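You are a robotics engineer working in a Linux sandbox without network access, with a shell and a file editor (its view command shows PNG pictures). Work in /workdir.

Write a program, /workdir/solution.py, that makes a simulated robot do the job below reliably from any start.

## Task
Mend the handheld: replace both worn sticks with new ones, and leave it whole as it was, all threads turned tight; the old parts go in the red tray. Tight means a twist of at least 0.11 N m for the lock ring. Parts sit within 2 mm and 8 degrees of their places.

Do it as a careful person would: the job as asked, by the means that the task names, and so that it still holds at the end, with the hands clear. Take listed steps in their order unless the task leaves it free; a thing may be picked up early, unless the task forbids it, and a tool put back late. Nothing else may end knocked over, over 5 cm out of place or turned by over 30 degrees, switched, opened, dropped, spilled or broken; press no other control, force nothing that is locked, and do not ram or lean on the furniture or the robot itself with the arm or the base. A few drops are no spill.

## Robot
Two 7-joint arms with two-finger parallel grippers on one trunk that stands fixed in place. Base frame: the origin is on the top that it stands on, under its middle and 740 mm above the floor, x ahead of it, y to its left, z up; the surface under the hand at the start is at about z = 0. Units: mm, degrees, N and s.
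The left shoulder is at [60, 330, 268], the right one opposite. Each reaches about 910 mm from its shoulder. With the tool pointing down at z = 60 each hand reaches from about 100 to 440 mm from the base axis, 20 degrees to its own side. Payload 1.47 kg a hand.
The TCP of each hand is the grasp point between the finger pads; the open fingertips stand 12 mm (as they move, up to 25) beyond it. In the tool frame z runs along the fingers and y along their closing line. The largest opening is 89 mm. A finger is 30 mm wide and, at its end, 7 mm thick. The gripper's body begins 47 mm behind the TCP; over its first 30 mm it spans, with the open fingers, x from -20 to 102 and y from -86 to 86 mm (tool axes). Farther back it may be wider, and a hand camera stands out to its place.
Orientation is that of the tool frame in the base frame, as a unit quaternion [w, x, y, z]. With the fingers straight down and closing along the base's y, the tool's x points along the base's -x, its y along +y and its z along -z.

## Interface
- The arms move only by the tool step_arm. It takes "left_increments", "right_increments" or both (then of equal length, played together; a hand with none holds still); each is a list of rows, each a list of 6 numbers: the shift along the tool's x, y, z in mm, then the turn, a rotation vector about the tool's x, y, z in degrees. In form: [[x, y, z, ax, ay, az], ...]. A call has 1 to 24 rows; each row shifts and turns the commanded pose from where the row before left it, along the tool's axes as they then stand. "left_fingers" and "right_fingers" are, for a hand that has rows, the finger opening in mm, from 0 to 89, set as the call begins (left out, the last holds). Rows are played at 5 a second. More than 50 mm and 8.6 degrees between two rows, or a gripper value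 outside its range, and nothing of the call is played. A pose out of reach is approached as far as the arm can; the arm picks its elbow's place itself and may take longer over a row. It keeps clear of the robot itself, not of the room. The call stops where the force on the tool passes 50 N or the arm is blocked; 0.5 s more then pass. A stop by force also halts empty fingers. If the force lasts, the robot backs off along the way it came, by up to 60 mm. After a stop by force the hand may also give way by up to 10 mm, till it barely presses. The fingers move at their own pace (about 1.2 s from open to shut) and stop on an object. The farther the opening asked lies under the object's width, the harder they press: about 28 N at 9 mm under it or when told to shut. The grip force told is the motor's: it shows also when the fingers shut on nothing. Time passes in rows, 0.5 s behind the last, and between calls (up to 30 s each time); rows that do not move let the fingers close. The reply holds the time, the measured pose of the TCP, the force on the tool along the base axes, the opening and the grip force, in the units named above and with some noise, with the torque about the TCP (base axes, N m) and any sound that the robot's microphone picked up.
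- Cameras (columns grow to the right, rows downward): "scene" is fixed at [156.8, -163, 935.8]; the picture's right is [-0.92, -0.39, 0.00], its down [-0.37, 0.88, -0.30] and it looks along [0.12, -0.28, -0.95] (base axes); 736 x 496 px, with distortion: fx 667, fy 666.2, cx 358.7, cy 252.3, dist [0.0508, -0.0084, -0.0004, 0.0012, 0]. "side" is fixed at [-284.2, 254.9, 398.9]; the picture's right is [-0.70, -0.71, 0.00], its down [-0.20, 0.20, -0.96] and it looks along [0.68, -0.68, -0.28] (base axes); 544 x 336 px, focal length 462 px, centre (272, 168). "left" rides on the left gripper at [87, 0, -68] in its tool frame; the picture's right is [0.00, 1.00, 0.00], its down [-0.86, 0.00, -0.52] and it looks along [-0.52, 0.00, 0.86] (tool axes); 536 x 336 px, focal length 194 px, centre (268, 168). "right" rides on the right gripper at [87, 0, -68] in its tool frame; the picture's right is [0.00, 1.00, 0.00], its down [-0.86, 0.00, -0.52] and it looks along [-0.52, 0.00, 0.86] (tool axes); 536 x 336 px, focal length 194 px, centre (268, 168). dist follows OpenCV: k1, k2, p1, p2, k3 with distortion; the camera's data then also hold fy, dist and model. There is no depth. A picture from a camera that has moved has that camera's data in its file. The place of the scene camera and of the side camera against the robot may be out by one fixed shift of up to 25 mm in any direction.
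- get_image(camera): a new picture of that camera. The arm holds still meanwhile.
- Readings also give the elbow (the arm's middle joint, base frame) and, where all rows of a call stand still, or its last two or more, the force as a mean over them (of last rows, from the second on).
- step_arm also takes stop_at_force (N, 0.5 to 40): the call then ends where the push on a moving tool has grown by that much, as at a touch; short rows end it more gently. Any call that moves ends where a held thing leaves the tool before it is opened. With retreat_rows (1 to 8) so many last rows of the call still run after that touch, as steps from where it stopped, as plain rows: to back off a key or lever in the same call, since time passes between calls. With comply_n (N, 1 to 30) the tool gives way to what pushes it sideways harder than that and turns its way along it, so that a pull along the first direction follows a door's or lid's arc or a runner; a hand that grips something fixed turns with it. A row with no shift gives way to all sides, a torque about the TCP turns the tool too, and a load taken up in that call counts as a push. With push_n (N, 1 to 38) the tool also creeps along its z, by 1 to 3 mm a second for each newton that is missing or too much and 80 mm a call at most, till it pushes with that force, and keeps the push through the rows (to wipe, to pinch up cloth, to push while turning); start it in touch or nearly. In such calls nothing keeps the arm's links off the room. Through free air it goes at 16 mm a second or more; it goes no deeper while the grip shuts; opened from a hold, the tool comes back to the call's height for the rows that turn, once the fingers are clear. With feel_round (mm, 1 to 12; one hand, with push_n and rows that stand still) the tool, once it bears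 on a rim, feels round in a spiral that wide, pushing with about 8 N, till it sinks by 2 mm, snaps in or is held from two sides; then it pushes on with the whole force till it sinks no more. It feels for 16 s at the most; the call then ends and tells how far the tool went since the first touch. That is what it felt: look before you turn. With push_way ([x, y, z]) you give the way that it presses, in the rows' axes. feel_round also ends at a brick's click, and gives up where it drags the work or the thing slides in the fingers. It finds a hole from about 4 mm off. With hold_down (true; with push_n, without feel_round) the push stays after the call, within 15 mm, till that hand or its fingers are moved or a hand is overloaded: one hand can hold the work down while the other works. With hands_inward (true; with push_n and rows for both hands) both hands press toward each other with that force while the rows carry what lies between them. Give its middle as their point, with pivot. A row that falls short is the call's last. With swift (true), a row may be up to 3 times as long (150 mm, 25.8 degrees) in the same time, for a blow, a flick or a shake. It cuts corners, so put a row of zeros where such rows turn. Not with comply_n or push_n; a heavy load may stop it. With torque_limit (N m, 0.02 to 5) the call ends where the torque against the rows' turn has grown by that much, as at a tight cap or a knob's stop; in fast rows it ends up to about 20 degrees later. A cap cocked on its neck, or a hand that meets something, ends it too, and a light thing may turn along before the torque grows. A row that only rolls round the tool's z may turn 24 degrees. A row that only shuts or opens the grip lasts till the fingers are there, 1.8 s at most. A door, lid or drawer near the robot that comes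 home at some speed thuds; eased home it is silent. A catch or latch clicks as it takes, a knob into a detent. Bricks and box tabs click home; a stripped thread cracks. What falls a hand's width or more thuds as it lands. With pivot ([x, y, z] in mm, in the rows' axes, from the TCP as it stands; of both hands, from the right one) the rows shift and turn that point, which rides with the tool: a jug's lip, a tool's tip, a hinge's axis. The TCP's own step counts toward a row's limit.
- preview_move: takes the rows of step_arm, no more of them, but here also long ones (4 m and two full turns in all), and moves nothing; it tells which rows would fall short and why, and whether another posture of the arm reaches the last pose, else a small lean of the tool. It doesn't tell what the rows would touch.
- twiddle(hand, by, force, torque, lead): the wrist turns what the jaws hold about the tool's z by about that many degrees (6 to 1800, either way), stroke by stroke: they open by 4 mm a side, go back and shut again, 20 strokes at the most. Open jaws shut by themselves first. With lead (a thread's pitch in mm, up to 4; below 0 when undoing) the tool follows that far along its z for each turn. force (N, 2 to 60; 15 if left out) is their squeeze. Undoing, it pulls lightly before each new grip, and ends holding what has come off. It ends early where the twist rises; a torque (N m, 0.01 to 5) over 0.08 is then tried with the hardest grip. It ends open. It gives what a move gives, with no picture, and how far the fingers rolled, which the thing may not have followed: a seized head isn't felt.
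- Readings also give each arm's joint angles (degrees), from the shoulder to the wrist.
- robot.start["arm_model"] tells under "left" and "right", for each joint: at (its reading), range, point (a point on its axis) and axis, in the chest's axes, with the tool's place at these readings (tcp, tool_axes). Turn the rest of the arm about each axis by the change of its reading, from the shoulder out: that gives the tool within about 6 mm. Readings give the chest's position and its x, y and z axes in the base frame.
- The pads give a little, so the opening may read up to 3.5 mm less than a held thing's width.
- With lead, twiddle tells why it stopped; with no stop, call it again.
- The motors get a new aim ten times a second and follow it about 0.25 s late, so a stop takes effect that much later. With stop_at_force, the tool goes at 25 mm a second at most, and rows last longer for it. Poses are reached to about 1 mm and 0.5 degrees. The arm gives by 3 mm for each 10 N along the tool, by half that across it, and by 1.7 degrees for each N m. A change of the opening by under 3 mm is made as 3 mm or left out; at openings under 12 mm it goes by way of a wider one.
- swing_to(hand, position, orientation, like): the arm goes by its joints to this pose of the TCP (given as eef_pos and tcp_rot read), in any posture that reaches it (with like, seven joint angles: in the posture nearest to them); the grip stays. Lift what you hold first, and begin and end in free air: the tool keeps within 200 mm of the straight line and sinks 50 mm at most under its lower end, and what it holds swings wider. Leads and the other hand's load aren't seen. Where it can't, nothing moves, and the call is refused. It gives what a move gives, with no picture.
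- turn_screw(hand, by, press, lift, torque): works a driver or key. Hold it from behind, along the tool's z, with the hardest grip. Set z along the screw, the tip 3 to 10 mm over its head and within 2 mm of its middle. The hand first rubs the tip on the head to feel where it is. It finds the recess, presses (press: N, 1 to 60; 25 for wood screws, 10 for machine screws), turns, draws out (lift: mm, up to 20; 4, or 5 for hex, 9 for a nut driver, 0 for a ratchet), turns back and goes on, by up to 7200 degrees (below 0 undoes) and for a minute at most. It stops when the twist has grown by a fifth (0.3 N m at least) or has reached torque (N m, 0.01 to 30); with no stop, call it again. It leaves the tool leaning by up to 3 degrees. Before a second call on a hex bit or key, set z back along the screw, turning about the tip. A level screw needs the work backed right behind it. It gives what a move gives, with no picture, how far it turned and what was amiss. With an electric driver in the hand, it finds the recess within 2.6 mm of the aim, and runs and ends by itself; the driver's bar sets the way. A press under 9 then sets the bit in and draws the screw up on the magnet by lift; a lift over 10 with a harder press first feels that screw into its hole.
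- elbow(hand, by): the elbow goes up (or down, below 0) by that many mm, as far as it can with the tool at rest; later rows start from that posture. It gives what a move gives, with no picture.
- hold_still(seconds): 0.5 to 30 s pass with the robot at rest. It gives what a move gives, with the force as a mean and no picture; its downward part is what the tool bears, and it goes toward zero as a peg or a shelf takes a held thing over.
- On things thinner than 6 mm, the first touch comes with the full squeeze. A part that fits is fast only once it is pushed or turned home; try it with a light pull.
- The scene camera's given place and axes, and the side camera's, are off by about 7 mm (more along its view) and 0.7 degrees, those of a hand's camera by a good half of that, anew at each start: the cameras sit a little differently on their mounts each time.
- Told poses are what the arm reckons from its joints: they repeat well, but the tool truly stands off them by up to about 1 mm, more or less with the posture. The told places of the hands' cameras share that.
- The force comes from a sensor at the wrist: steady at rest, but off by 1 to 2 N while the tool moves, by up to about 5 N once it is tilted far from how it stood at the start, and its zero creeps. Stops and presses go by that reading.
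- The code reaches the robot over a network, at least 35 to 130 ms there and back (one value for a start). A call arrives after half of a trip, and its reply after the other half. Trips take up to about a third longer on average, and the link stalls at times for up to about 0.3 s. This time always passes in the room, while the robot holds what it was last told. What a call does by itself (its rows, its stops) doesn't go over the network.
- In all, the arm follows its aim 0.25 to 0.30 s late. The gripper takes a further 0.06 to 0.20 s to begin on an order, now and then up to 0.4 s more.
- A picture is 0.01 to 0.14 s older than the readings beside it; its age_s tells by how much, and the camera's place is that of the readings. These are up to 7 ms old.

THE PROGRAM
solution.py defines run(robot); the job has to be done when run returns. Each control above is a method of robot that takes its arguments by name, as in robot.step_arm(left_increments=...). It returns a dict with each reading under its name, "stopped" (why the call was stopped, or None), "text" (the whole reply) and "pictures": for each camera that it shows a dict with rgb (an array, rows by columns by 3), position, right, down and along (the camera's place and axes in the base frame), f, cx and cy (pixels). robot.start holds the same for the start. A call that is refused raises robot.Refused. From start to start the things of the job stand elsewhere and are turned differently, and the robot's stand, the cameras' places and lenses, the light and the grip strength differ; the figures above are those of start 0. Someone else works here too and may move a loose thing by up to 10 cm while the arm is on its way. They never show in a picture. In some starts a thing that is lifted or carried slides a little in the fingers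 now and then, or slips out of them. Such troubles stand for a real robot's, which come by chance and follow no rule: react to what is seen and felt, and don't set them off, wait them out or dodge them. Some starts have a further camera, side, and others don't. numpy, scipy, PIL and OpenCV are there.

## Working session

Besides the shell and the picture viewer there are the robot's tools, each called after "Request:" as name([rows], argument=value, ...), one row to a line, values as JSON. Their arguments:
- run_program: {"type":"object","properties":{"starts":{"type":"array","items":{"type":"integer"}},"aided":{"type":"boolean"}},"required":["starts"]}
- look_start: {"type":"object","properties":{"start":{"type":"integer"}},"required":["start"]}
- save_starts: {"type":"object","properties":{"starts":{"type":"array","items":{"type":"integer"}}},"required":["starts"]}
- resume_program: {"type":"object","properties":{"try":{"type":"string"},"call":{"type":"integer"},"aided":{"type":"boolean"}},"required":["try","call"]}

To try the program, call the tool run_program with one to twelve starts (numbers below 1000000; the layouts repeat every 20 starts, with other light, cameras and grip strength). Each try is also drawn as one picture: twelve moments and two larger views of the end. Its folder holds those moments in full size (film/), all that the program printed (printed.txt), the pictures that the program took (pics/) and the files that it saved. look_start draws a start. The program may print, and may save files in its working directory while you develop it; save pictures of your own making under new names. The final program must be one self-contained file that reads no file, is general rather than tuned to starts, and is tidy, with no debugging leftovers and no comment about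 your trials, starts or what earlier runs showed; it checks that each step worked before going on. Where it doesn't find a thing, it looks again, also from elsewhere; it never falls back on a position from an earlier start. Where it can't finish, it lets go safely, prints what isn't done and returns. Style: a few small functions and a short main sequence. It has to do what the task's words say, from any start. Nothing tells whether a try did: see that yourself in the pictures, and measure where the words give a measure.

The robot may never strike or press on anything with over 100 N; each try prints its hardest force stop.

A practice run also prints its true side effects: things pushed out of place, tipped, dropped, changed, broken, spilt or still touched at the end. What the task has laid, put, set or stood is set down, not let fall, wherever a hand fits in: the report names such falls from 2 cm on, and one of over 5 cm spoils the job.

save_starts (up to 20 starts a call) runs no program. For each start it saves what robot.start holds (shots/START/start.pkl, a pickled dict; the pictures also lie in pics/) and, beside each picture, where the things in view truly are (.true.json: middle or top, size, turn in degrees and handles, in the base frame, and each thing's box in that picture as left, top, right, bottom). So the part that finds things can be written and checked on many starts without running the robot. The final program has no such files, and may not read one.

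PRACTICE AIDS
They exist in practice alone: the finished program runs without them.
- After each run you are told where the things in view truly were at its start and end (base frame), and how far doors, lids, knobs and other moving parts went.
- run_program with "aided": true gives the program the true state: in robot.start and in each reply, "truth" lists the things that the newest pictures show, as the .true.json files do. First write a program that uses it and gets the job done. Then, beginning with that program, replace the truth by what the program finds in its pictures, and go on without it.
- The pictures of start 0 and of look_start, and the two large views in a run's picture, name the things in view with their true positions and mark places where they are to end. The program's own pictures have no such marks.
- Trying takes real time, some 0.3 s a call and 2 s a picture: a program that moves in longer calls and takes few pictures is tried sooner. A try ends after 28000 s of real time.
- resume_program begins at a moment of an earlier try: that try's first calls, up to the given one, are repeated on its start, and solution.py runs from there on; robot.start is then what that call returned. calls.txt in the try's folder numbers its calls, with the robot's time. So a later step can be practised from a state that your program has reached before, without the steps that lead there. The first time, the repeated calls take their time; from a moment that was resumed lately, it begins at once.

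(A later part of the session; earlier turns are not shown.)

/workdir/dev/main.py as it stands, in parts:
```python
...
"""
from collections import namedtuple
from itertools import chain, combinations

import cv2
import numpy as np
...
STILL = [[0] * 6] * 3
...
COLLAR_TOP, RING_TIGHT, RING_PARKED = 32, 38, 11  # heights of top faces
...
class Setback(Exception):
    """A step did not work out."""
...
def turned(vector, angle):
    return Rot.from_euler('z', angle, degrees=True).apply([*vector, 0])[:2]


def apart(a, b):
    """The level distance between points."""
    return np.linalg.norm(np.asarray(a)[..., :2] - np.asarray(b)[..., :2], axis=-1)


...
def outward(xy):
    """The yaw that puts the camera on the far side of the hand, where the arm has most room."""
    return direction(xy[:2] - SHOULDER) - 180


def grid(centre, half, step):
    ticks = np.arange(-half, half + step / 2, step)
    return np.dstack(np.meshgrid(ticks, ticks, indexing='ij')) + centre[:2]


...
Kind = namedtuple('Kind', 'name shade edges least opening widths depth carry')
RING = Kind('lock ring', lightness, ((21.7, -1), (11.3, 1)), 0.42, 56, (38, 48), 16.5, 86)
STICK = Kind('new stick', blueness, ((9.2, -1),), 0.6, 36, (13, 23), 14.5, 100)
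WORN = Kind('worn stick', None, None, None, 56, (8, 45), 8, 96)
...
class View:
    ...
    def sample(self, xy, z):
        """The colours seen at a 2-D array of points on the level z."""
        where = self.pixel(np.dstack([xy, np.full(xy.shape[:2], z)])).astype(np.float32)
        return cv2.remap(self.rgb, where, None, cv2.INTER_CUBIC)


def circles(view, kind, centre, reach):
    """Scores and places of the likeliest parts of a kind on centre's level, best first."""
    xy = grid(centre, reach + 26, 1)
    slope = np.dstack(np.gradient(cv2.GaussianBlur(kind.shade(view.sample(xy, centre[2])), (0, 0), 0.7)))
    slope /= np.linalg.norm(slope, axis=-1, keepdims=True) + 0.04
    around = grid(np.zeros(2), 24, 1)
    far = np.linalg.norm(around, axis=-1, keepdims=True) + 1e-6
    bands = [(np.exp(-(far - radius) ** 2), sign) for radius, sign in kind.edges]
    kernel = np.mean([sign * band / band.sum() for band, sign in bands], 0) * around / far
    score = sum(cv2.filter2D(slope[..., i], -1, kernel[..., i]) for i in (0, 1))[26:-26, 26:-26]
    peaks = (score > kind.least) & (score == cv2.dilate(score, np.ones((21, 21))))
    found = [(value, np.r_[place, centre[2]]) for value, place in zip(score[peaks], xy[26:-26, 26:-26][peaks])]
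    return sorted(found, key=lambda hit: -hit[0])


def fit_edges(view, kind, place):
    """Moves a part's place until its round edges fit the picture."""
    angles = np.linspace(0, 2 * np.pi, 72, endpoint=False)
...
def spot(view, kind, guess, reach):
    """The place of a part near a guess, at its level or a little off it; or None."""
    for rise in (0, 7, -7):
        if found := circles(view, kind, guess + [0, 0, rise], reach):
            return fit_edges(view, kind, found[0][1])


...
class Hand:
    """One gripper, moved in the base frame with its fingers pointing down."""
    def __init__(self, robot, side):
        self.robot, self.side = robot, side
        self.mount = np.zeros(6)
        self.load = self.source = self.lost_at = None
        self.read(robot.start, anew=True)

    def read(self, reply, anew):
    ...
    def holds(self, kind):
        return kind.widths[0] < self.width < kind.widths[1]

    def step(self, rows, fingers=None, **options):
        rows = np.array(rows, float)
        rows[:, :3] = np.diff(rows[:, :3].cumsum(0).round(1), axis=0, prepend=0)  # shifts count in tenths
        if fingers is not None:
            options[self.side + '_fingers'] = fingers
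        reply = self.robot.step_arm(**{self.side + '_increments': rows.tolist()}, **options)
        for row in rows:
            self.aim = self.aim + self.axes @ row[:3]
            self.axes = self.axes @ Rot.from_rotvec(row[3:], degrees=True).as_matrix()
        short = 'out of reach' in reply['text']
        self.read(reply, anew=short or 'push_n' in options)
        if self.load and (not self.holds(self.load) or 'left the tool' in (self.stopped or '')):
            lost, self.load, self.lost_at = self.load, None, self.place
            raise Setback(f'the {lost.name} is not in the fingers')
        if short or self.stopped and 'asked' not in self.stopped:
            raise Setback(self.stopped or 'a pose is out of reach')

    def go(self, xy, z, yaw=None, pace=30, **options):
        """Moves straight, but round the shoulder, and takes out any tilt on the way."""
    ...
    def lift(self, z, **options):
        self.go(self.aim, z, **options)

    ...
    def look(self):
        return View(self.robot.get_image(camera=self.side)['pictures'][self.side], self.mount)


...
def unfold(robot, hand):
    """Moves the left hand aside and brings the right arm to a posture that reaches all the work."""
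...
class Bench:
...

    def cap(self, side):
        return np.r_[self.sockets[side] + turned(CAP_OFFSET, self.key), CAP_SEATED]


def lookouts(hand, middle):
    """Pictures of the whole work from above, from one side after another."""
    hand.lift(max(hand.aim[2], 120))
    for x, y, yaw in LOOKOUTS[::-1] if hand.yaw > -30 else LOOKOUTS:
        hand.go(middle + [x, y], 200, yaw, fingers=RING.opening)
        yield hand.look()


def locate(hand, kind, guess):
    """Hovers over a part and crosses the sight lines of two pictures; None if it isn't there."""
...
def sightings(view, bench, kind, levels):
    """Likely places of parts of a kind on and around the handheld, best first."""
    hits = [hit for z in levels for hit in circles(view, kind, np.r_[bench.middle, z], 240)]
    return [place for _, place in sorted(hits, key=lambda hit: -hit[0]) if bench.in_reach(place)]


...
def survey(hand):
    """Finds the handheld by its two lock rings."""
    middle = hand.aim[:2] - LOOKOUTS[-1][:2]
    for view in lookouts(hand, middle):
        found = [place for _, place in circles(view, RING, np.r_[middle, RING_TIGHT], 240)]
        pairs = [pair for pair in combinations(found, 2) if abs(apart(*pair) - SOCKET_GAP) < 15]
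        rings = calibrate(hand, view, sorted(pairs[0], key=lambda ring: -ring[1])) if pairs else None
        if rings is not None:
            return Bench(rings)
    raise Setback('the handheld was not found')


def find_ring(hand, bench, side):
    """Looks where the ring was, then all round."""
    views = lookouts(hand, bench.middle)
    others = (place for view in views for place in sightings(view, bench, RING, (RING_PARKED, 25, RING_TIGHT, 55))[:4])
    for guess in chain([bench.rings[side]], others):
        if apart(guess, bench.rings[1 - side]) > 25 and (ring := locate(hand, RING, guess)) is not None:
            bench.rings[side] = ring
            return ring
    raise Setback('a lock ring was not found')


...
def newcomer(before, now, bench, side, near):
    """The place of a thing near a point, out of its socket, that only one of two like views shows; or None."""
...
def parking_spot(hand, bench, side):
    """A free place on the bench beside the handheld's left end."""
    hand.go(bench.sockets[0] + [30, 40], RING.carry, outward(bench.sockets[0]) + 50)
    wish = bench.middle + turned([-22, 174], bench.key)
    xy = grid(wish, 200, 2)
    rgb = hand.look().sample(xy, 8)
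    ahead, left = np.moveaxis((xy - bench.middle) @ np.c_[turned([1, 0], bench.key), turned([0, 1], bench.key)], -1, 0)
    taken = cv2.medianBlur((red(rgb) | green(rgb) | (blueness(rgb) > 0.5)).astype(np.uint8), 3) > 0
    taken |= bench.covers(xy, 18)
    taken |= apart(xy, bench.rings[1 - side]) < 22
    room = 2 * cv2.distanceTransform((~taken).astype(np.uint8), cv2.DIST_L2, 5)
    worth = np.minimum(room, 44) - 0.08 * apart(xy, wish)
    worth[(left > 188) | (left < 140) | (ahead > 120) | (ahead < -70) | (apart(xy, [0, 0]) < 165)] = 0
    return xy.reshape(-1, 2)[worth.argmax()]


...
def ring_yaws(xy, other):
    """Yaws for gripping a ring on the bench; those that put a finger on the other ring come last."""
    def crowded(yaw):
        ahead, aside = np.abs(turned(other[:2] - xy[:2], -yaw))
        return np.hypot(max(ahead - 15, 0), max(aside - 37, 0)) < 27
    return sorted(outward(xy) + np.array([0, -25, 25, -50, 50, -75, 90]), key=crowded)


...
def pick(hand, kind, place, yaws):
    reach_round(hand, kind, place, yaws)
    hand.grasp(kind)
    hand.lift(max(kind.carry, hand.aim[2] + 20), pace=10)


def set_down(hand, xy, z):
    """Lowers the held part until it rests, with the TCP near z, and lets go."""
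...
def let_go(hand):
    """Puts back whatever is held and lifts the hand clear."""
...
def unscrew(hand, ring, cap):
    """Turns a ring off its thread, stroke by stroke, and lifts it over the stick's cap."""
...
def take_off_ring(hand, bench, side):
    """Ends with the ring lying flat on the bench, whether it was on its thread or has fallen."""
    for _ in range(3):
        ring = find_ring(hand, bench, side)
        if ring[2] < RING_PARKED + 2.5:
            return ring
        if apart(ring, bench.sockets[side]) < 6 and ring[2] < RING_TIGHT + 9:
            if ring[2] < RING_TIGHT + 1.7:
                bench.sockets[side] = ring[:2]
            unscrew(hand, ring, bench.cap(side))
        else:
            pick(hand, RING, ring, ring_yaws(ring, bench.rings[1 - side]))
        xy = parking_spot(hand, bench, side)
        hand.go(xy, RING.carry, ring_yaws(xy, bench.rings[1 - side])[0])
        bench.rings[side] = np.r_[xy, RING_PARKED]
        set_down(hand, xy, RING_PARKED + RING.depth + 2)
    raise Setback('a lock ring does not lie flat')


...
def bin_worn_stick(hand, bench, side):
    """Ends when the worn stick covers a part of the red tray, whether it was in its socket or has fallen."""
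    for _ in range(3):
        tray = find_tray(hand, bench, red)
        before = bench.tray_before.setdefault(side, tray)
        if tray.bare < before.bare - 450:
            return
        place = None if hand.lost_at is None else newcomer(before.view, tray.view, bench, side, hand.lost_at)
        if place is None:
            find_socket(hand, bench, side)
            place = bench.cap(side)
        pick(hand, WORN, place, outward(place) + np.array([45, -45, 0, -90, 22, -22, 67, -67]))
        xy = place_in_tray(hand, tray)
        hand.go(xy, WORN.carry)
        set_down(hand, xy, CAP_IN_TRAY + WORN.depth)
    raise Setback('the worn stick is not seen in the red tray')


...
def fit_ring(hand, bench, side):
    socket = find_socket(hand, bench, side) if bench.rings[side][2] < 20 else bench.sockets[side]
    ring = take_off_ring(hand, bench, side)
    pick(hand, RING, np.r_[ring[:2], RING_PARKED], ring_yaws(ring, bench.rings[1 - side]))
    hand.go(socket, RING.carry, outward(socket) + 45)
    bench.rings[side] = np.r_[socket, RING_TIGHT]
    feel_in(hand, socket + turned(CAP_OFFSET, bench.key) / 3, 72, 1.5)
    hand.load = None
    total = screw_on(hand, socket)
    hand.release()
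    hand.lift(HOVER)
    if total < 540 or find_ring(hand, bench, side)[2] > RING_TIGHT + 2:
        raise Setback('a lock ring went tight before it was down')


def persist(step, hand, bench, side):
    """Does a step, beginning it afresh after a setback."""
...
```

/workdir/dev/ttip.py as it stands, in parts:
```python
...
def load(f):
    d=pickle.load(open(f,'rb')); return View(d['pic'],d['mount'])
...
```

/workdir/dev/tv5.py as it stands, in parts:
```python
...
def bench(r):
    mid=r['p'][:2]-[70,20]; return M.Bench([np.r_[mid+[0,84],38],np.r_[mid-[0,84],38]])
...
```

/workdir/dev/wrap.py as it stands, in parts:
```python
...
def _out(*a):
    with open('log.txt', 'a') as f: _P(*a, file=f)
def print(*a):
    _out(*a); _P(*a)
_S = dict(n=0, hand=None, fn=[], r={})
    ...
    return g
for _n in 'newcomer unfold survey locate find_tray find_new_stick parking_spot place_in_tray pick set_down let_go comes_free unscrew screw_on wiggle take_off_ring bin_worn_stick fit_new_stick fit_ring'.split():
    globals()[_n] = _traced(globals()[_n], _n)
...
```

```bash
cd /workdir; cp dev/main.py dev/main_v5.py; python3 - <<'EOF'
s = open('dev/main.py').read()
def rep(a, b, n=1):
    global s
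    assert s.count(a) == n, (s.count(a), a)
    s = s.replace(a, b)
rep("from collections import namedtuple\nfrom itertools import chain, combinations\n",
    "from collections import namedtuple\nfrom copy import copy\nfrom itertools import chain, combinations, product\n")
rep('''def grid(centre''', '''def jaw_yaws(xy, swivels):
    """Yaws at these angles from outward, each turned by 180 degrees if the wrist needs that."""
    return outward(xy) + (np.array(swivels) + 55) % 180 - 55


def grid(centre''')
rep('''STICK = Kind(''', '''TIPPED_RING = RING._replace(opening=60, depth=13, carry=100)
STICK = Kind(''')
rep('''        return cv2.remap(self.rgb, where, None, cv2.INTER_CUBIC)


def circles(view, kind, centre, reach):
    """Scores and places of the likeliest parts of a kind on centre's level, best first."""
    xy = grid(centre, reach + 26, 1)
    slope = np.dstack(np.gradient(cv2.GaussianBlur(kind.shade(view.sample(xy, centre[2])), (0, 0), 0.7)))
    slope /= np.linalg.norm(slope, axis=-1, keepdims=True) + 0.04
''', '''        return cv2.remap(self.rgb, where, None, cv2.INTER_CUBIC)

    def tipped(self, pivot, turn):
        """The same picture in a frame that is turned about a pivot."""
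        view = copy(self)
        view.told_place, view.told_axes = pivot + (self.told_place - pivot) @ turn, self.told_axes @ turn
        return view


def slopes(shade):
    """The shade's gradient, of about unit length at any clear edge."""
    slope = np.dstack(np.gradient(cv2.GaussianBlur(shade, (0, 0), 0.7)))
    return slope / (np.linalg.norm(slope, axis=-1, keepdims=True) + 0.04)


def circles(views, kind, centre, reach):
    """Scores and places of the likeliest parts of a kind on centre's level, best first."""
    xy = grid(centre, reach + 26, 1)
    slope = np.mean([slopes(kind.shade(view.sample(xy, centre[2]))) for view in views], 0)
''')
rep("circles(view, kind, guess + [0, 0, rise], reach)", "circles([view], kind, guess + [0, 0, rise], reach)")
rep("circles(view, kind, np.r_[bench.middle, z], 240)", "circles([view], kind, np.r_[bench.middle, z], 240)")
rep("circles(view, RING, np.r_[middle, RING_TIGHT], 240)", "circles([view], RING, np.r_[middle, RING_TIGHT], 240)")
rep("self.load = self.source = self.lost_at = None", "self.load = self.source = self.last_held = None")
rep('''        if self.load and (not self.holds(self.load) or 'left the tool' in (self.stopped or '')):
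            lost, self.load, self.lost_at = self.load, None, self.place
            raise Setback(f'the {lost.name} is not in the fingers')
''', '''        if self.load:
            self.last_held = self.place
            if not self.holds(self.load) or 'left the tool' in (self.stopped or ''):
                lost, self.load = self.load, None
                raise Setback(f'the {lost.name} is not in the fingers')
''')
rep('''    def cap(self, side):
''', '''    def is_other_ring(self, place, side):
        return np.linalg.norm(place - self.rings[1 - side]) < 9

    def cap(self, side):
''')
rep('''    """Looks where the ring was, then all round."""
    views = lookouts(hand, bench.middle)
    others = (place for view in views for place in sightings(view, bench, RING, (RING_PARKED, 25, RING_TIGHT, 55))[:4])
    for guess in chain([bench.rings[side]], others):
        if apart(guess, bench.rings[1 - side]) > 25 and (ring := locate(hand, RING, guess)) is not None:
            bench.rings[side] = ring
            return ring
    raise Setback('a lock ring was not found')
''', '''    """Looks for a level ring where it was, then all round; None if there is none."""
    levels = RING_PARKED, 25, RING_TIGHT, 55
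    others = (place for view in lookouts(hand, bench.middle) for place in sightings(view, bench, RING, levels)[:4])
    for guess in chain([bench.rings[side]], others):
        ring = None if bench.is_other_ring(guess, side) else locate(hand, RING, guess)
        if ring is not None and not bench.is_other_ring(ring, side):
            bench.rings[side] = ring
            return ring


def find_tipped_ring(hand, bench, side):
    """Looks for a ring at a slant near where it was held last; tells where and at what yaws to grip it."""
    near = bench.rings[side] if hand.last_held is None else hand.last_held
    pivot, views, hits = np.r_[near[:2], 35], [], []
    for yaw in jaw_yaws(pivot, (-45, 10, 65)):
        hand.go(pivot, 140, yaw, fingers=RING.opening)
        views.append(hand.look())
    for tilt, facing in product((25, 42), range(0, 360, 15)):
        turn = Rot.from_rotvec([*turned([0, tilt], facing), 0], degrees=True).as_matrix()
        tipped = [view.tipped(pivot, turn) for view in views]
        hits += [(score, pivot + turn @ (place - pivot), facing) for rise in range(-56, 57, 4)
                 for score, place in circles(tipped, RING, pivot + [0, 0, rise], 70)]
    for _, place, facing in sorted(hits, key=lambda hit: -hit[0]):
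        if 8 < place[2] < 65 and not bench.is_other_ring(place, side):
            yaws = jaw_yaws(place, facing - outward(place) + np.array([0, 12, -12]))
            return place + [*turned([3, 0], facing), 0], yaws
    raise Setback('a lock ring was not found')
''')
rep("hand.go(bench.sockets[0] + [30, 40], RING.carry,", "hand.go(bench.sockets[0] + [30, 40], hand.load.carry,")
rep("return sorted(outward(xy) + np.array([0, -25, 25, -50, 50, -75, 90]), key=crowded)",
    "return sorted(jaw_yaws(xy, (0, -25, 25, -50, 50, 75, 105)), key=crowded)")
rep('''        ring = find_ring(hand, bench, side)
        if ring[2] < RING_PARKED + 2.5:
            return ring
        if apart(ring, bench.sockets[side]) < 6 and ring[2] < RING_TIGHT + 9:
            if ring[2] < RING_TIGHT + 1.7:
                bench.sockets[side] = ring[:2]
            unscrew(hand, ring, bench.cap(side))
        else:
''', '''        ring = find_ring(hand, bench, side)
        if ring is None:
            pick(hand, TIPPED_RING, *find_tipped_ring(hand, bench, side))
        elif ring[2] < RING_PARKED + 2.5:
            return ring
        elif apart(ring, bench.sockets).min() < 6 and ring[2] < RING_TIGHT + 9:
            at = apart(ring, bench.sockets).argmin()
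            if ring[2] < RING_TIGHT + 1.7:
                bench.sockets[at] = ring[:2]
            unscrew(hand, ring, bench.cap(at))
        else:
''')
rep("hand.go(xy, RING.carry, ring_yaws(xy, bench.rings[1 - side])[0])", "hand.go(xy, hand.load.carry, ring_yaws(xy, bench.rings[1 - side])[0])")
rep("set_down(hand, xy, RING_PARKED + RING.depth + 2)", "set_down(hand, xy, RING_PARKED + RING.depth + 4)")
rep("place = None if hand.lost_at is None else newcomer(before.view, tray.view, bench, side, hand.lost_at)",
    "place = newcomer(before.view, tray.view, bench, side, hand.last_held)")
rep("outward(place) + np.array([45, -45, 0, -90, 22, -22, 67, -67])", "jaw_yaws(place, (45, -45, 0, 90, 22, -22, 67, 112))")
rep('''    hand.go(socket, RING.carry, outward(socket) + 45)
    bench.rings[side] = np.r_[socket, RING_TIGHT]
''', '''    bench.rings[side] = np.r_[socket, RING_TIGHT]
    hand.go(socket, RING.carry, outward(socket) + 45)
''')
rep('''    if total < 540 or find_ring(hand, bench, side)[2] > RING_TIGHT + 2:
''', '''    ring = find_ring(hand, bench, side)
    if total < 540 or ring is None or ring[2] > RING_TIGHT + 2:
''')
open('dev/main.py', 'w').write(s)
w = open('dev/wrap.py').read().replace("'newcomer unfold", "'find_tipped_ring newcomer unfold")
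open('dev/wrap.py', 'w').write(w)
EOF
cat > dev/exp14.py <<'EOF'

# ring drop survey with the real recovery (aided only for the log)
def _rings(hand):
    hand.look()
    return [(x['centre'], x['tilt']) for x in _S['r']['truth'] if x['name'] == 'lock ring']
def run(robot):
    _r = np.random.default_rng(int(abs(sum(robot.start['right_eef_pos'])) * 10) + SEED)
    hand = Hand(robot, 'right')
    unfold(robot, hand); bench = survey(hand)
    for side in (0, 1): persist(take_off_ring, hand, bench, side)
    side = 1
    try:
      for n in range(7):
        ring = bench.rings[side]
        pick(hand, RING, np.r_[ring[:2], RING_PARKED], ring_yaws(ring, bench.rings[1 - side]))
        socket = bench.sockets[int(_r.integers(2))]
        bench.rings[side] = np.r_[bench.sockets[side], RING_TIGHT]
        if _r.random() < 0.65: at = socket + turned([_r.uniform(7, 20), 0], _r.uniform(0, 360))
        else: at = bench.middle + [_r.uniform(-20, 20), _r.uniform(126, 140)]
        hand.go(at, RING.carry, outward(at) + 30)
        hand.load = None; hand.step(STILL, 56)
        hand.go(at + turned([_r.uniform(0, 45), 0], _r.uniform(-100, -80)), RING.carry); hand.last_held = hand.place
        hand.lift(140)
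        _out(f"DROP {n} at {(at - bench.middle).round()} ->", _rings(hand), _S['n'])
        try: persist(take_off_ring, hand, bench, side)
        finally: _out('AFTER', _rings(hand), bench.rings[side])
        if bench.rings[side][2] < 7.5: raise Setback('flipped')
    except Setback as e:
        print('END', e)
    let_go(hand)
SEED = 1
EOF
cat dev/main.py dev/wrap.py dev/exp14.py > solution.py; python3 -c "import solution"
```

```text
(no output)
```

Request:
run_program(starts=[320,321,323,325,326,331], aided=true)

```text
start 320: the program ran to its end; ended at 723 s after 464 calls; force stops 0; side effects: none; picture: runs/047_start320/film.png
truly, at the start (base frame, mm): new stick middle [344.0, -170.0, 22.0], turned -70.0 degrees; new stick middle [363.0, -220.0, 22.0], turned -70.0 degrees; lock ring middle [242.0, -221.0, 33.0], turned -90.0 degrees; lock ring middle [242.0, -389.0, 33.0], turned -90.0 degrees; worn stick middle [240.0, -221.0, 32.0], turned -90.0 degrees; worn stick middle [240.0, -389.0, 32.0], turned -90.0 degrees; red tray top [378.0, -414.0, 4.0], turned -91.0 degrees; drift logger middle [438.0, 52.0, 33.0], turned -90.0 degrees; blue plug middle [320.0, -54.0, 6.0], turned -180.0 degrees; green tray middle [355.0, -194.0, 6.0], turned -70.0 degrees; wiring chart middle [586.0, 135.0, 133.0], turned -90.0 degrees; red plug middle [277.0, -54.0, 6.0], turned -180.0 degrees; yellow plug middle [234.0, -54.0, 6.0], turned -180.0 degrees; handheld middle [230.0, -305.0, 20.0], turned -90.0 degrees; leaflet middle [568.0, -347.0, 133.0], turned -88.0 degrees; green plug middle [191.0, -54.0, 6.0], turned -180.0 degrees
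truly, at the end (base frame, mm): new stick middle [344.0, -170.0, 22.0], turned -70.0 degrees; new stick middle [363.0, -220.0, 22.0], turned -70.0 degrees; lock ring middle [220.0, -131.0, 6.0], turned -84.0 degrees; lock ring middle [231.0, -410.0, 47.0], turned -150.0 degrees; worn stick middle [239.0, -221.0, 32.0], turned -90.0 degrees; worn stick middle [241.0, -399.0, 37.0], turned -87.0 degrees; red tray top [378.0, -414.0, 4.0], turned -91.0 degrees; handheld middle [230.0, -305.0, 20.0], turned -90.0 degrees; red tray middle [378.0, -414.0, 9.0], turned -91.0 degrees; green tray middle [355.0, -194.0, 6.0], turned -70.0 degrees; leaflet middle [568.0, -347.0, 133.0], turned -88.0 degrees; stick jig middle [438.0, 218.0, 45.0], turned -90.0 degrees; yellow plug middle [234.0, -54.0, 6.0], turned -180.0 degrees; green plug middle [191.0, -54.0, 6.0], turned -180.0 degrees; red plug middle [277.0, -54.0, 6.0], turned -180.0 degrees; blue plug middle [320.0, -54.0, 6.0], turned -180.0 degrees
take_off_ring: a lock ring was not found
take_off_ring: a lock ring was not found
take_off_ring: a lock ring was not found
take_off_ring: a lock ring was not found
take_off_ring: a lock ring was not found
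END take_off_ring failed

start 321: the program ran to its end; ended at 889 s after 567 calls; force stops 0; side effects: none; picture: runs/047_start321/film.png
truly, at the start (base frame, mm): new stick middle [347.0, -33.0, 22.0], turned -90.0 degrees; new stick middle [346.0, -87.0, 22.0], turned -90.0 degrees; lock ring middle [242.0, -121.0, 33.0], turned -90.0 degrees; lock ring middle [242.0, -289.0, 33.0], turned -90.0 degrees; worn stick middle [240.0, -121.0, 32.0], turned -90.0 degrees; worn stick middle [240.0, -289.0, 32.0], turned -90.0 degrees; red tray top [388.0, -269.0, 4.0], turned -80.0 degrees; red tray middle [388.0, -269.0, 9.0], turned -80.0 degrees; handheld middle [230.0, -205.0, 20.0], turned -90.0 degrees; drift logger middle [438.0, 152.0, 33.0], turned -90.0 degrees; green tray middle [348.0, -60.0, 6.0], turned -90.0 degrees; leaflet middle [550.0, -244.0, 133.0], turned -90.0 degrees; blue plug middle [320.0, 46.0, 6.0], turned -180.0 degrees; red plug middle [277.0, 46.0, 6.0], turned -180.0 degrees; wiring chart middle [586.0, 235.0, 133.0], turned -90.0 degrees; yellow plug middle [234.0, 46.0, 6.0], turned -180.0 degrees
truly, at the end (base frame, mm): new stick middle [347.0, -33.0, 22.0], turned -91.0 degrees; new stick middle [347.0, -87.0, 22.0], turned -91.0 degrees; lock ring middle [221.0, -32.0, 6.0], turned -93.0 degrees; lock ring middle [268.0, -26.0, 6.0], turned 74.0 degrees; worn stick middle [240.0, -122.0, 32.0], turned -89.0 degrees; worn stick middle [241.0, -289.0, 32.0], turned -89.0 degrees; red tray top [388.0, -269.0, 4.0], turned -80.0 degrees; red plug middle [280.0, 47.0, 6.0], turned 175.0 degrees; yellow plug middle [234.0, 46.0, 6.0], turned -180.0 degrees; blue plug middle [320.0, 46.0, 6.0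], turned -180.0 degrees; green tray middle [349.0, -60.0, 6.0], turned -91.0 degrees; green plug middle [191.0, 46.0, 6.0], turned -180.0 degrees; handheld middle [230.0, -205.0, 20.0], turned -90.0 degrees; drift logger middle [438.0, 152.0, 33.0], turned -90.0 degrees; red tray middle [388.0, -269.0, 9.0], turned -80.0 degrees; stick jig middle [438.0, 318.0, 45.0], turned -90.0 degrees

start 323: the program ran to its end; ended at 861 s after 577 calls; force stops 0; side effects: none; picture: runs/047_start323/film.png
truly, at the start (base frame, mm): new stick middle [439.0, -237.0, 22.0], turned -96.0 degrees; new stick middle [434.0, -291.0, 22.0], turned -96.0 degrees; lock ring middle [292.0, -221.0, 33.0], turned -90.0 degrees; lock ring middle [292.0, -389.0, 33.0], turned -90.0 degrees; worn stick middle [290.0, -221.0, 32.0], turned -90.0 degrees; worn stick middle [290.0, -389.0, 32.0], turned -90.0 degrees; red tray top [418.0, -424.0, 4.0], turned 87.0 degrees; drift logger middle [488.0, 52.0, 33.0], turned -90.0 degrees; blue plug middle [370.0, -55.0, 6.0], turned -180.0 degrees; wiring chart middle [636.0, 135.0, 133.0], turned -90.0 degrees; red plug middle [327.0, -55.0, 6.0], turned -180.0 degrees; red tray middle [418.0, -424.0, 9.0], turned 87.0 degrees; handheld middle [280.0, -305.0, 20.0], turned -90.0 degrees; yellow plug middle [284.0, -55.0, 6.0], turned -180.0 degrees; stick jig middle [488.0, 218.0, 45.0], turned -90.0 degrees; green plug middle [241.0, -55.0, 6.0], turned -180.0 degrees
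truly, at the end (base frame, mm): new stick middle [439.0, -237.0, 22.0], turned -96.0 degrees; new stick middle [434.0, -291.0, 22.0], turned -96.0 degrees; lock ring middle [268.0, -133.0, 6.0], turned -91.0 degrees; lock ring middle [324.0, -124.0, 6.0], turned 143.0 degrees; worn stick middle [289.0, -221.0, 32.0], turned -90.0 degrees; worn stick middle [290.0, -389.0, 32.0], turned -88.0 degrees; red tray top [418.0, -424.0, 4.0], turned 87.0 degrees; red plug middle [327.0, -54.0, 6.0], turned 179.0 degrees; yellow plug middle [284.0, -55.0, 6.0], turned -180.0 degrees; blue plug middle [370.0, -55.0, 6.0], turned -180.0 degrees; green plug middle [241.0, -55.0, 6.0], turned -180.0 degrees; green tray middle [438.0, -264.0, 6.0], turned -96.0 degrees; handheld middle [280.0, -305.0, 20.0], turned -90.0 degrees; drift logger middle [488.0, 52.0, 33.0], turned -90.0 degrees; red tray middle [418.0, -424.0, 9.0], turned 87.0 degrees; leaflet middle [619.0, -332.0, 133.0], turned -89.0 degrees
take_off_ring: the lock ring is not in the fingers

start 325: the program ran to its end; ended at 239 s after 154 calls; force stops 0; side effects: none; picture: runs/047_start325/film.png
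truly, at the start (base frame, mm): new stick middle [393.0, -100.0, 22.0], turned -81.0 degrees; new stick middle [401.0, -153.0, 22.0], turned -81.0 degrees; lock ring middle [292.0, -171.0, 33.0], turned -90.0 degrees; lock ring middle [292.0, -339.0, 33.0], turned -90.0 degrees; worn stick middle [290.0, -171.0, 32.0], turned -90.0 degrees; worn stick middle [290.0, -339.0, 32.0], turned -90.0 degrees; red tray top [416.0, -356.0, 4.0], turned -92.0 degrees; handheld middle [280.0, -255.0, 20.0], turned -90.0 degrees; blue plug middle [370.0, -4.0, 6.0], turned -180.0 degrees; red plug middle [327.0, -4.0, 6.0], turned -180.0 degrees; green tray middle [399.0, -126.0, 6.0], turned -81.0 degrees; red tray middle [416.0, -356.0, 9.0], turned -92.0 degrees; yellow plug middle [284.0, -4.0, 6.0], turned -180.0 degrees; drift logger middle [488.0, 102.0, 33.0], turned -90.0 degrees; green plug middle [241.0, -4.0, 6.0], turned -180.0 degrees; leaflet middle [587.0, -290.0, 133.0], turned -95.0 degrees
truly, at the end (base frame, mm): new stick middle [395.0, -100.0, 22.0], turned -82.0 degrees; new stick middle [403.0, -154.0, 22.0], turned -82.0 degrees; lock ring middle [268.0, -80.0, 6.0], turned -85.0 degrees; lock ring middle [297.0, -96.0, 13.0], turned 43.0 degrees; worn stick middle [289.0, -170.0, 32.0], turned -89.0 degrees; worn stick middle [291.0, -338.0, 32.0], turned -89.0 degrees; red tray top [416.0, -356.0, 4.0], turned -92.0 degrees; yellow plug middle [284.0, -4.0, 6.0], turned -180.0 degrees; red plug middle [327.0, -4.0, 6.0], turned -180.0 degrees; green plug middle [241.0, -4.0, 6.0], turned -180.0 degrees; green tray middle [401.0, -127.0, 6.0], turned -82.0 degrees; blue plug middle [370.0, -4.0, 6.0], turned -180.0 degrees; handheld middle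 [280.0, -254.0, 20.0], turned -90.0 degrees; drift logger middle [488.0, 102.0, 33.0], turned -90.0 degrees; red tray middle [416.0, -356.0, 9.0], turned -92.0 degrees; leaflet middle [587.0, -290.0, 133.0], turned -95.0 degrees
END the fingers do not fit round the lock ring

start 326: the program ran to its end; ended at 848 s after 564 calls; force stops 0; side effects: none; picture: runs/047_start326/film.png
truly, at the start (base frame, mm): new stick middle [430.0, -103.0, 22.0], turned -80.0 degrees; new stick middle [439.0, -156.0, 22.0], turned -80.0 degrees; lock ring middle [292.0, -121.0, 33.0], turned -90.0 degrees; lock ring middle [292.0, -289.0, 33.0], turned -90.0 degrees; worn stick middle [290.0, -121.0, 32.0], turned -90.0 degrees; worn stick middle [290.0, -289.0, 32.0], turned -90.0 degrees; red tray top [411.0, -324.0, 4.0], turned 104.0 degrees; green tray middle [436.0, -129.0, 6.0], turned -80.0 degrees; blue plug middle [370.0, 46.0, 6.0], turned -180.0 degrees; leaflet middle [606.0, -251.0, 133.0], turned -90.0 degrees; handheld middle [280.0, -205.0, 20.0], turned -90.0 degrees; red tray middle [411.0, -324.0, 9.0], turned 104.0 degrees; red plug middle [327.0, 46.0, 6.0], turned -180.0 degrees; drift logger middle [488.0, 152.0, 33.0], turned -90.0 degrees; yellow plug middle [284.0, 46.0, 6.0], turned -180.0 degrees; green plug middle [241.0, 46.0, 6.0], turned -180.0 degrees
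truly, at the end (base frame, mm): new stick middle [430.0, -103.0, 22.0], turned -80.0 degrees; new stick middle [439.0, -156.0, 22.0], turned -80.0 degrees; lock ring middle [270.0, -30.0, 6.0], turned -91.0 degrees; lock ring middle [364.0, -34.0, 6.0], turned -149.0 degrees; worn stick middle [290.0, -121.0, 32.0], turned -90.0 degrees; worn stick middle [290.0, -289.0, 32.0], turned -90.0 degrees; red tray top [411.0, -324.0, 4.0], turned 104.0 degrees; blue plug middle [370.0, 46.0, 6.0], turned -180.0 degrees; red plug middle [327.0, 46.0, 6.0], turned -179.0 degrees; yellow plug middle [284.0, 46.0, 6.0], turned -180.0 degrees; green tray middle [436.0, -129.0, 6.0], turned -80.0 degrees; green plug middle [241.0, 46.0, 6.0], turned -180.0 degrees; handheld middle [280.0, -205.0, 20.0], turned -90.0 degrees; drift logger middle [488.0, 152.0, 33.0], turned -90.0 degrees; red tray middle [411.0, -324.0, 9.0], turned 104.0 degrees; leaflet middle [606.0, -251.0, 133.0], turned -90.0 degrees
END flipped

start 331: the program ran to its end; ended at 813 s after 548 calls; force stops 0; side effects: none; picture: runs/047_start331/film.png
truly, at the start (base frame, mm): new stick middle [295.0, -164.0, 22.0], turned -86.0 degrees; new stick middle [299.0, -218.0, 22.0], turned -86.0 degrees; lock ring middle [192.0, -221.0, 33.0], turned -90.0 degrees; lock ring middle [192.0, -389.0, 33.0], turned -90.0 degrees; worn stick middle [190.0, -221.0, 32.0], turned -90.0 degrees; worn stick middle [190.0, -389.0, 32.0], turned -90.0 degrees; red tray top [301.0, -410.0, 4.0], turned -90.0 degrees; leaflet middle [464.0, -340.0, 133.0], turned -88.0 degrees; drift logger middle [388.0, 52.0, 33.0], turned -90.0 degrees; wiring chart middle [536.0, 135.0, 133.0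], turned -90.0 degrees; blue plug middle [270.0, -55.0, 6.0], turned -180.0 degrees; red plug middle [227.0, -55.0, 6.0], turned -180.0 degrees; green tray middle [299.0, -191.0, 6.0], turned -86.0 degrees; yellow plug middle [184.0, -55.0, 6.0], turned -180.0 degrees; stick jig middle [388.0, 218.0, 45.0], turned -90.0 degrees; green plug middle [141.0, -55.0, 6.0], turned -180.0 degrees
truly, at the end (base frame, mm): new stick middle [303.0, -171.0, 22.0], turned -87.0 degrees; new stick middle [305.0, -225.0, 22.0], turned -88.0 degrees; lock ring middle [113.0, -105.0, 6.0], turned -84.0 degrees; lock ring middle [224.0, -129.0, 6.0], turned 25.0 degrees; worn stick middle [189.0, -220.0, 32.0], turned -90.0 degrees; worn stick middle [190.0, -388.0, 32.0], turned -90.0 degrees; red tray top [301.0, -410.0, 4.0], turned -90.0 degrees; red plug middle [227.0, -55.0, 6.0], turned -180.0 degrees; yellow plug middle [184.0, -55.0, 6.0], turned -180.0 degrees; blue plug middle [270.0, -55.0, 6.0], turned -180.0 degrees; green plug middle [141.0, -55.0, 6.0], turned -180.0 degrees; green tray middle [305.0, -198.0, 6.0], turned -88.0 degrees; handheld middle [180.0, -305.0, 20.0], turned -90.0 degrees; drift logger middle [388.0, 52.0, 33.0], turned -90.0 degrees; red tray middle [301.0, -410.0, 9.0], turned -90.0 degrees; leaflet middle [464.0, -340.0, 133.0], turned -88.0 degrees
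take_off_ring: a pose is out of reach
take_off_ring: the lock ring is not in the fingers
take_off_ring: a pose is out of reach
END flipped
```

```bash
cd /workdir; for r in runs/047*; do echo == $r; grep -E "^DROP|^AFTER|^END|CRASH|find_tipped|^take_off" $r/log.txt | sed 's/np.float64//g; s/array//g; s/\.0,/,/g; s/\.0\]/]/g' | cut -c1-150; done
```

```text
== runs/047_start320
DROP 0 at [  3. -74.] -> [([220, -131, 6], 0), ([245, -380, 45], 42)] 17
 254.8 #046 .find_tipped_ring  -> (([ 246.7, -373.4,   49.8]), ([-105.,  -93., -117.])) | p=[ 244.4 -408.6  139.7] yaw=-138 w=55.7 fz=0.0 tq=0.0 | wor
AFTER [([220, -131, 6], 0), ([273, -124, 6], 0)] [ 273.2 -124.2    9.9]
DROP 1 at [  9. -81.] -> [([220, -131, 6], 0), ([249, -385, 46], 42)] 51
 372.9 #078 .find_tipped_ring  -> (([ 254.7, -382.1,   49.2]), ([-165., -153., -177.])) | p=[ 252.7 -392.5  140. ] yaw=-133 w=56.1 fz=-0.6 tq=0.0 | lo
AFTER [([220, -131, 6], 0), ([276, -122, 6], 0)] [ 276.5 -122.1   10. ]
DROP 2 at [-11. -85.] -> [([220, -131, 6], 0), ([233, -388, 45], 42)] 83
 470.3 #101 .find_tipped_ring RAISED Setback('a lock ring was not found') | p=[ 234.9 -400.4  139.2] yaw=-137 w=55.7 fz=0.0 tq=0.01 | lock[-3.9 -9.6 4
take_off_ring: a lock ring was not found
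 529.0 #118 .find_tipped_ring RAISED Setback('a lock ring was not found') | p=[ 234.8 -399.9  138.7] yaw=-137 w=55.7 fz=-0.2 tq=0.02 | lock[ -3.8 -10.
take_off_ring: a lock ring was not found
 587.0 #135 .find_tipped_ring RAISED Setback('a lock ring was not found') | p=[ 234.  -400.4  138.8] yaw=-137 w=55.7 fz=-0.2 tq=0.01 | lock[-3.  -9.6 
take_off_ring: a lock ring was not found
 645.6 #152 .find_tipped_ring RAISED Setback('a lock ring was not found') | p=[ 233.7 -400.7  138.9] yaw=-137 w=55.7 fz=-0.3 tq=0.01 | lock[-2.7 -9.3 
take_off_ring: a lock ring was not found
 703.5 #169 .find_tipped_ring RAISED Setback('a lock ring was not found') | p=[ 234.1 -400.7  139.1] yaw=-137 w=55.7 fz=-0.4 tq=0.0 | lock[-3.1 -9.3 4
take_off_ring: a lock ring was not found
AFTER [([220, -131, 6], 0), ([231, -410, 47], 52)] [ 242.6 -388.3   38. ]
END take_off_ring failed
== runs/047_start321
DROP 0 at [-3. 76.] -> [([219, -32, 6], 0), ([238, -128, 45], 42)] 17
 224.1 #034 .find_tipped_ring  -> (([ 235.2, -133.3,   46.8]), ([-105.,  -93., -117.])) | p=[ 242.  -158.5  139.3] yaw=-72 w=56.0 fz=0.1 tq=-0.02 | 
AFTER [([219, -32, 6], 0), ([283, -5, 6], 0)] [283.3  -4.4   9.8]
DROP 1 at [  6. -88.] -> [([219, -32, 6], 0), ([249, -293, 45], 42)] 39
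 338.8 #055 .find_tipped_ring  -> (([ 253.6, -295.5,   49.3]), ([ -45., -213.,  -57.])) | p=[ 250.1 -308.7  139.9] yaw=-109 w=56.0 fz=-0.2 tq=-0.01 | 
AFTER [([219, -32, 6], 0), ([281, -10, 6], 0)] [282.   -8.3  10.7]
DROP 2 at [  5. 138.] -> [([219, -32, 6], 0), ([248, -65, 15], 26)] 60
AFTER [([221, -32, 6], 0), ([274, -19, 6], 0)] [274.2 -18.2  10.4]
DROP 3 at [-12. -95.] -> [([221, -32, 6], 0), ([231, -297, 45], 37)] 72
 513.3 #088 .find_tipped_ring  -> (([ 226.5, -299.5,   47.1]), ([-135., -123., -147.])) | p=[ 229.9 -300.6  140.1] yaw=-105 w=56.0 fz=0.0 tq=-0.02 | l
AFTER [([221, -32, 6], 0), ([282, -4, 6], 0)] [282.1  -3.4   9.5]
DROP 4 at [-13. -82.] -> [([221, -32, 6], 0), ([232, -287, 46], 41)] 93
 612.6 #109 .find_tipped_ring  -> (([ 228.6, -287.7,   54.3]), ([-180., -168., -192.])) | p=[ 234.9 -315.5  140. ] yaw=-110 w=56.0 fz=0.1 tq=-0.03 | 
AFTER [([221, -32, 6], 0), ([279, -9, 6], 0)] [279.7  -8.6   9.6]
DROP 5 at [-2. 71.] -> [([221, -32, 6], 0), ([240, -135, 45], 38)] 114
 716.9 #132 .find_tipped_ring  -> (([ 240.7, -142.2,   51.4]), ([ -90.,  -78., -102.])) | p=[ 242.5 -151.6  139.8] yaw=-70 w=56.3 fz=0.2 tq=-0.02 | lo
AFTER [([221, -32, 6], 0), ([290, -24, 6], 0)] [290.2 -23.8  10.1]
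DROP 6 at [ 10. -80.] -> [([221, -32, 6], 0), ([253, -287, 45], 41)] 137
 846.2 #157 .find_tipped_ring  -> (([ 258.8, -285.9,   49.6]), ([-180., -168., -192.])) | p=[ 248.4 -320.   138.5] yaw=-112 w=56.3 fz=-0.1 tq=-0.02 | 
AFTER [([221, -32, 6], 0), ([268, -26, 6], 0)] [268.3 -24.3  11.4]
== runs/047_start323
DROP 0 at [ -3. -96.] -> [([268, -133, 6], 0), ([289, -404, 45], 38)] 17
 217.2 #033 .find_tipped_ring  -> (([ 287.8, -409.2,   50.9]), ([-105.,  -93., -117.])) | p=[ 285.  -442.3  139. ] yaw=-142 w=56.0 fz=-0.3 tq=0.01 | 
AFTER [([268, -133, 6], 0), ([340, -113, 6], 0)] [ 339.6 -113.4    9.6]
DROP 1 at [ 1. 70.] -> [([268, -133, 6], 0), ([293, -236, 45], 37)] 38
 310.9 #056 .find_tipped_ring  -> (([ 292.2, -240.8,   47.9]), ([-75., -63., -87.])) | p=[ 288.  -265.8  139.9] yaw=-99 w=55.6 fz=0.1 tq=0.0 | 
AFTER [([268, -133, 6], 0), ([337, -111, 6], 0)] [ 336.9 -111.2    9.5]
DROP 2 at [ 11. -81.] -> [([268, -133, 6], 0), ([303, -386, 45], 40)] 61
 424.7 #082 .find_tipped_ring  -> (([ 308.3, -385. ,   49.2]), ([-165., -153., -177.])) | p=[ 302.7 -430.1  140.4] yaw=-137 w=56.0 fz=0.2 tq=0.0 | 
AFTER [([268, -133, 6], 0), ([323, -125, 6], 0)] [ 323.  -125.4    9.9]
DROP 3 at [-9. 70.] -> [([268, -133, 6], 0), ([282, -236, 45], 38)] 87
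 516.5 #104 .find_tipped_ring  -> (([ 278.7, -239.2,   46.1]), ([-120., -108., -132.])) | p=[ 283.8 -254.9  140.6] yaw=-96 w=56.0 fz=-0.2 tq=0.02 | lo
AFTER [([268, -133, 6], 0), ([343, -110, 6], 0)] [ 343.6 -110.3    9.6]
DROP 4 at [-15. 137.] -> [([268, -133, 6], 0), ([275, -163, 20], 10)] 109
take_off_ring: the lock ring is not in the fingers
AFTER [([268, -133, 6], 0), ([332, -119, 6], 0)] [ 331.6 -119.3    9.7]
DROP 5 at [-15. 139.] -> [([268, -133, 6], 0), ([276, -167, 20], 10)] 120
AFTER [([268, -133, 6], 0), ([331, -120, 6], 0)] [ 330.8 -120.2   10. ]
DROP 6 at [  9. -71.] -> [([268, -133, 6], 0), ([299, -376, 45], 39)] 129
 819.6 #158 .find_tipped_ring  -> (([ 301.9, -371.3,   48.6]), ([-120., -108., -132.])) | p=[ 303.5 -413.6  140.6] yaw=-134 w=56.0 fz=-0.2 tq=-0.01 | 
AFTER [([268, -133, 6], 0), ([324, -124, 6], 0)] [ 324.2 -123.8   10. ]
== runs/047_start325
DROP 0 at [ -9. 131.] -> [([268, -80, 6], 0), ([297, -95, 13], 160)] 17
AFTER [([268, -80, 6], 0), ([297, -95, 13], 160)] [296.8 -95.4  12.4]
END the fingers do not fit round the lock ring
== runs/047_start326
DROP 0 at [-1. 66.] -> [([270, -31, 6], 0), ([292, -135, 45], 39)] 17
 223.2 #035 .find_tipped_ring  -> (([ 292.5, -140.3,   49.1]), ([ -90.,  -78., -102.])) | p=[ 290.5 -152.6  140.1] yaw=-77 w=55.6 fz=-1.0 tq=0.0 | loc
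AFTER [([270, -31, 6], 0), ([340, -12, 6], 0)] [340.4 -11.5   9.1]
DROP 1 at [ 17. -88.] -> [([270, -31, 6], 0), ([310, -293, 45], 37)] 40
 328.4 #060 .find_tipped_ring  -> (([ 315.2, -294.2,   48.9]), ([-195., -183., -207.])) | p=[ 308.7 -300.5  139.4] yaw=-108 w=55.6 fz=-0.6 tq=0.0 | lo
AFTER [([270, -31, 6], 0), ([330, -28, 6], 0)] [330.  -27.3   9.7]
DROP 2 at [-9. 70.] -> [([270, -31, 6], 0), ([283, -137, 45], 38)] 65
 427.1 #082 .find_tipped_ring  -> (([ 281.1, -141. ,   51.6]), ([-120., -108., -132.])) | p=[ 284.3 -154.5  140.1] yaw=-77 w=55.6 fz=-0.5 tq=-0.01 | l
AFTER [([270, -31, 6], 0), ([340, -12, 6], 0)] [339.8 -11.5   9.9]
DROP 3 at [  6. -80.] -> [([270, -31, 6], 0), ([296, -281, 46], 42)] 87
 552.1 #115 .find_tipped_ring  -> (([ 299.8, -276.1,   48.8]), ([-120., -108., -132.])) | p=[ 297.2 -301.   140.2] yaw=-108 w=55.9 fz=-0.5 tq=-0.01 | 
AFTER [([270, -31, 6], 0), ([321, -31, 6], 0)] [320.4 -30.8   9.7]
DROP 4 at [ 12. -77.] -> [([270, -31, 6], 0), ([305, -280, 45], 37)] 120
AFTER [([270, -31, 6], 0), ([331, -22, 6], 0)] [331.2 -21.5  10.2]
DROP 5 at [  3. -66.] -> [([270, -31, 6], 0), ([294, -273, 45], 39)] 147
 776.1 #175 .find_tipped_ring  -> (([ 297. , -267.2,   50.6]), ([-105.,  -93., -117.])) | p=[ 297.1 -283.5  139.5] yaw=-104 w=56.4 fz=-0.6 tq=-0.01 | 
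AFTER [([270, -31, 6], 0), ([326, -33, 6], 0)] [325.1 -32.5  10. ]
DROP 6 at [ -4. 139.] -> [([270, -30, 6], 0), ([364, -34, 6], 180)] 180
AFTER [([270, -30, 6], 0), ([364, -34, 6], 180)] [364.  -33.2   5.7]
END flipped
== runs/047_start331
DROP 0 at [-7. 87.] -> [([170, -132, 6], 0), ([186, -218, 46], 37)] 17
 225.7 #035 .find_tipped_ring  -> (([ 180.7, -216.4,   49.4]), ([ -15., -183.,  -27.])) | p=[ 182.3 -254.3  140.2] yaw=-83 w=56.1 fz=-0.4 tq=0.01 | 
AFTER [([170, -132, 6], 0), ([229, -124, 6], 0)] [ 228.7 -123.9   10.8]
DROP 1 at [ -9. 135.] -> [([169, -129, 6], 0), ([186, -176, 20], 49)] 40
 324.4 #059 .find_tipped_ring  -> (([ 186.4, -170.9,   23.3]), ([ -90.,  -78., -102.])) | p=[ 181.8 -193.7  139.8] yaw=-67 w=55.7 fz=-0.1 tq=0.0 | loc
AFTER [([169, -129, 6], 0), ([225, -132, 6], 0)] [ 224.5 -132.3   10.3]
DROP 2 at [  8. 136.] -> [([169, -129, 6], 0), ([199, -170, 18], 41)] 64
 426.6 #085 .find_tipped_ring  -> (([ 199.4, -164.3,   24.7]), ([ -90.,  -78., -102.])) | p=[ 200.2 -173.7  140.6] yaw=-67 w=56.1 fz=-0.1 tq=0.0 | loc
AFTER [([169, -129, 6], 0), ([227, -126, 6], 0)] [ 227.4 -125.8   10.9]
DROP 3 at [-2. 92.] -> [([169, -129, 6], 0), ([190, -211, 46], 42)] 90
AFTER [([171, -129, 6], 0), ([234, -117, 6], 180)] [ 234.7 -117.5    8.7]
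DROP 4 at [-10. 135.] -> [([171, -128, 6], 0), ([184, -172, 19], 138)] 111
take_off_ring: a pose is out of reach
 642.9 #143 .find_tipped_ring  -> (([ 177.6, -127.9,   19.1]), ([   0., -168.,  -12.])) | p=[ 180.7 -191.7  140.2] yaw=-66 w=55.7 fz=0.1 tq=0.0 | lock
take_off_ring: the lock ring is not in the fingers
take_off_ring: a pose is out of reach
 772.0 #175 .find_tipped_ring  -> (([ 184.4, -164.7,   23. ]), ([ -90.,  -78., -102.])) | p=[ 177.  -127.3  140.1] yaw=-55 w=55.7 fz=0.3 tq=0.0 | lock
AFTER [([113, -105, 6], 0), ([224, -129, 6], 180)] [ 223.8 -128.6    5.6]
END flipped
```

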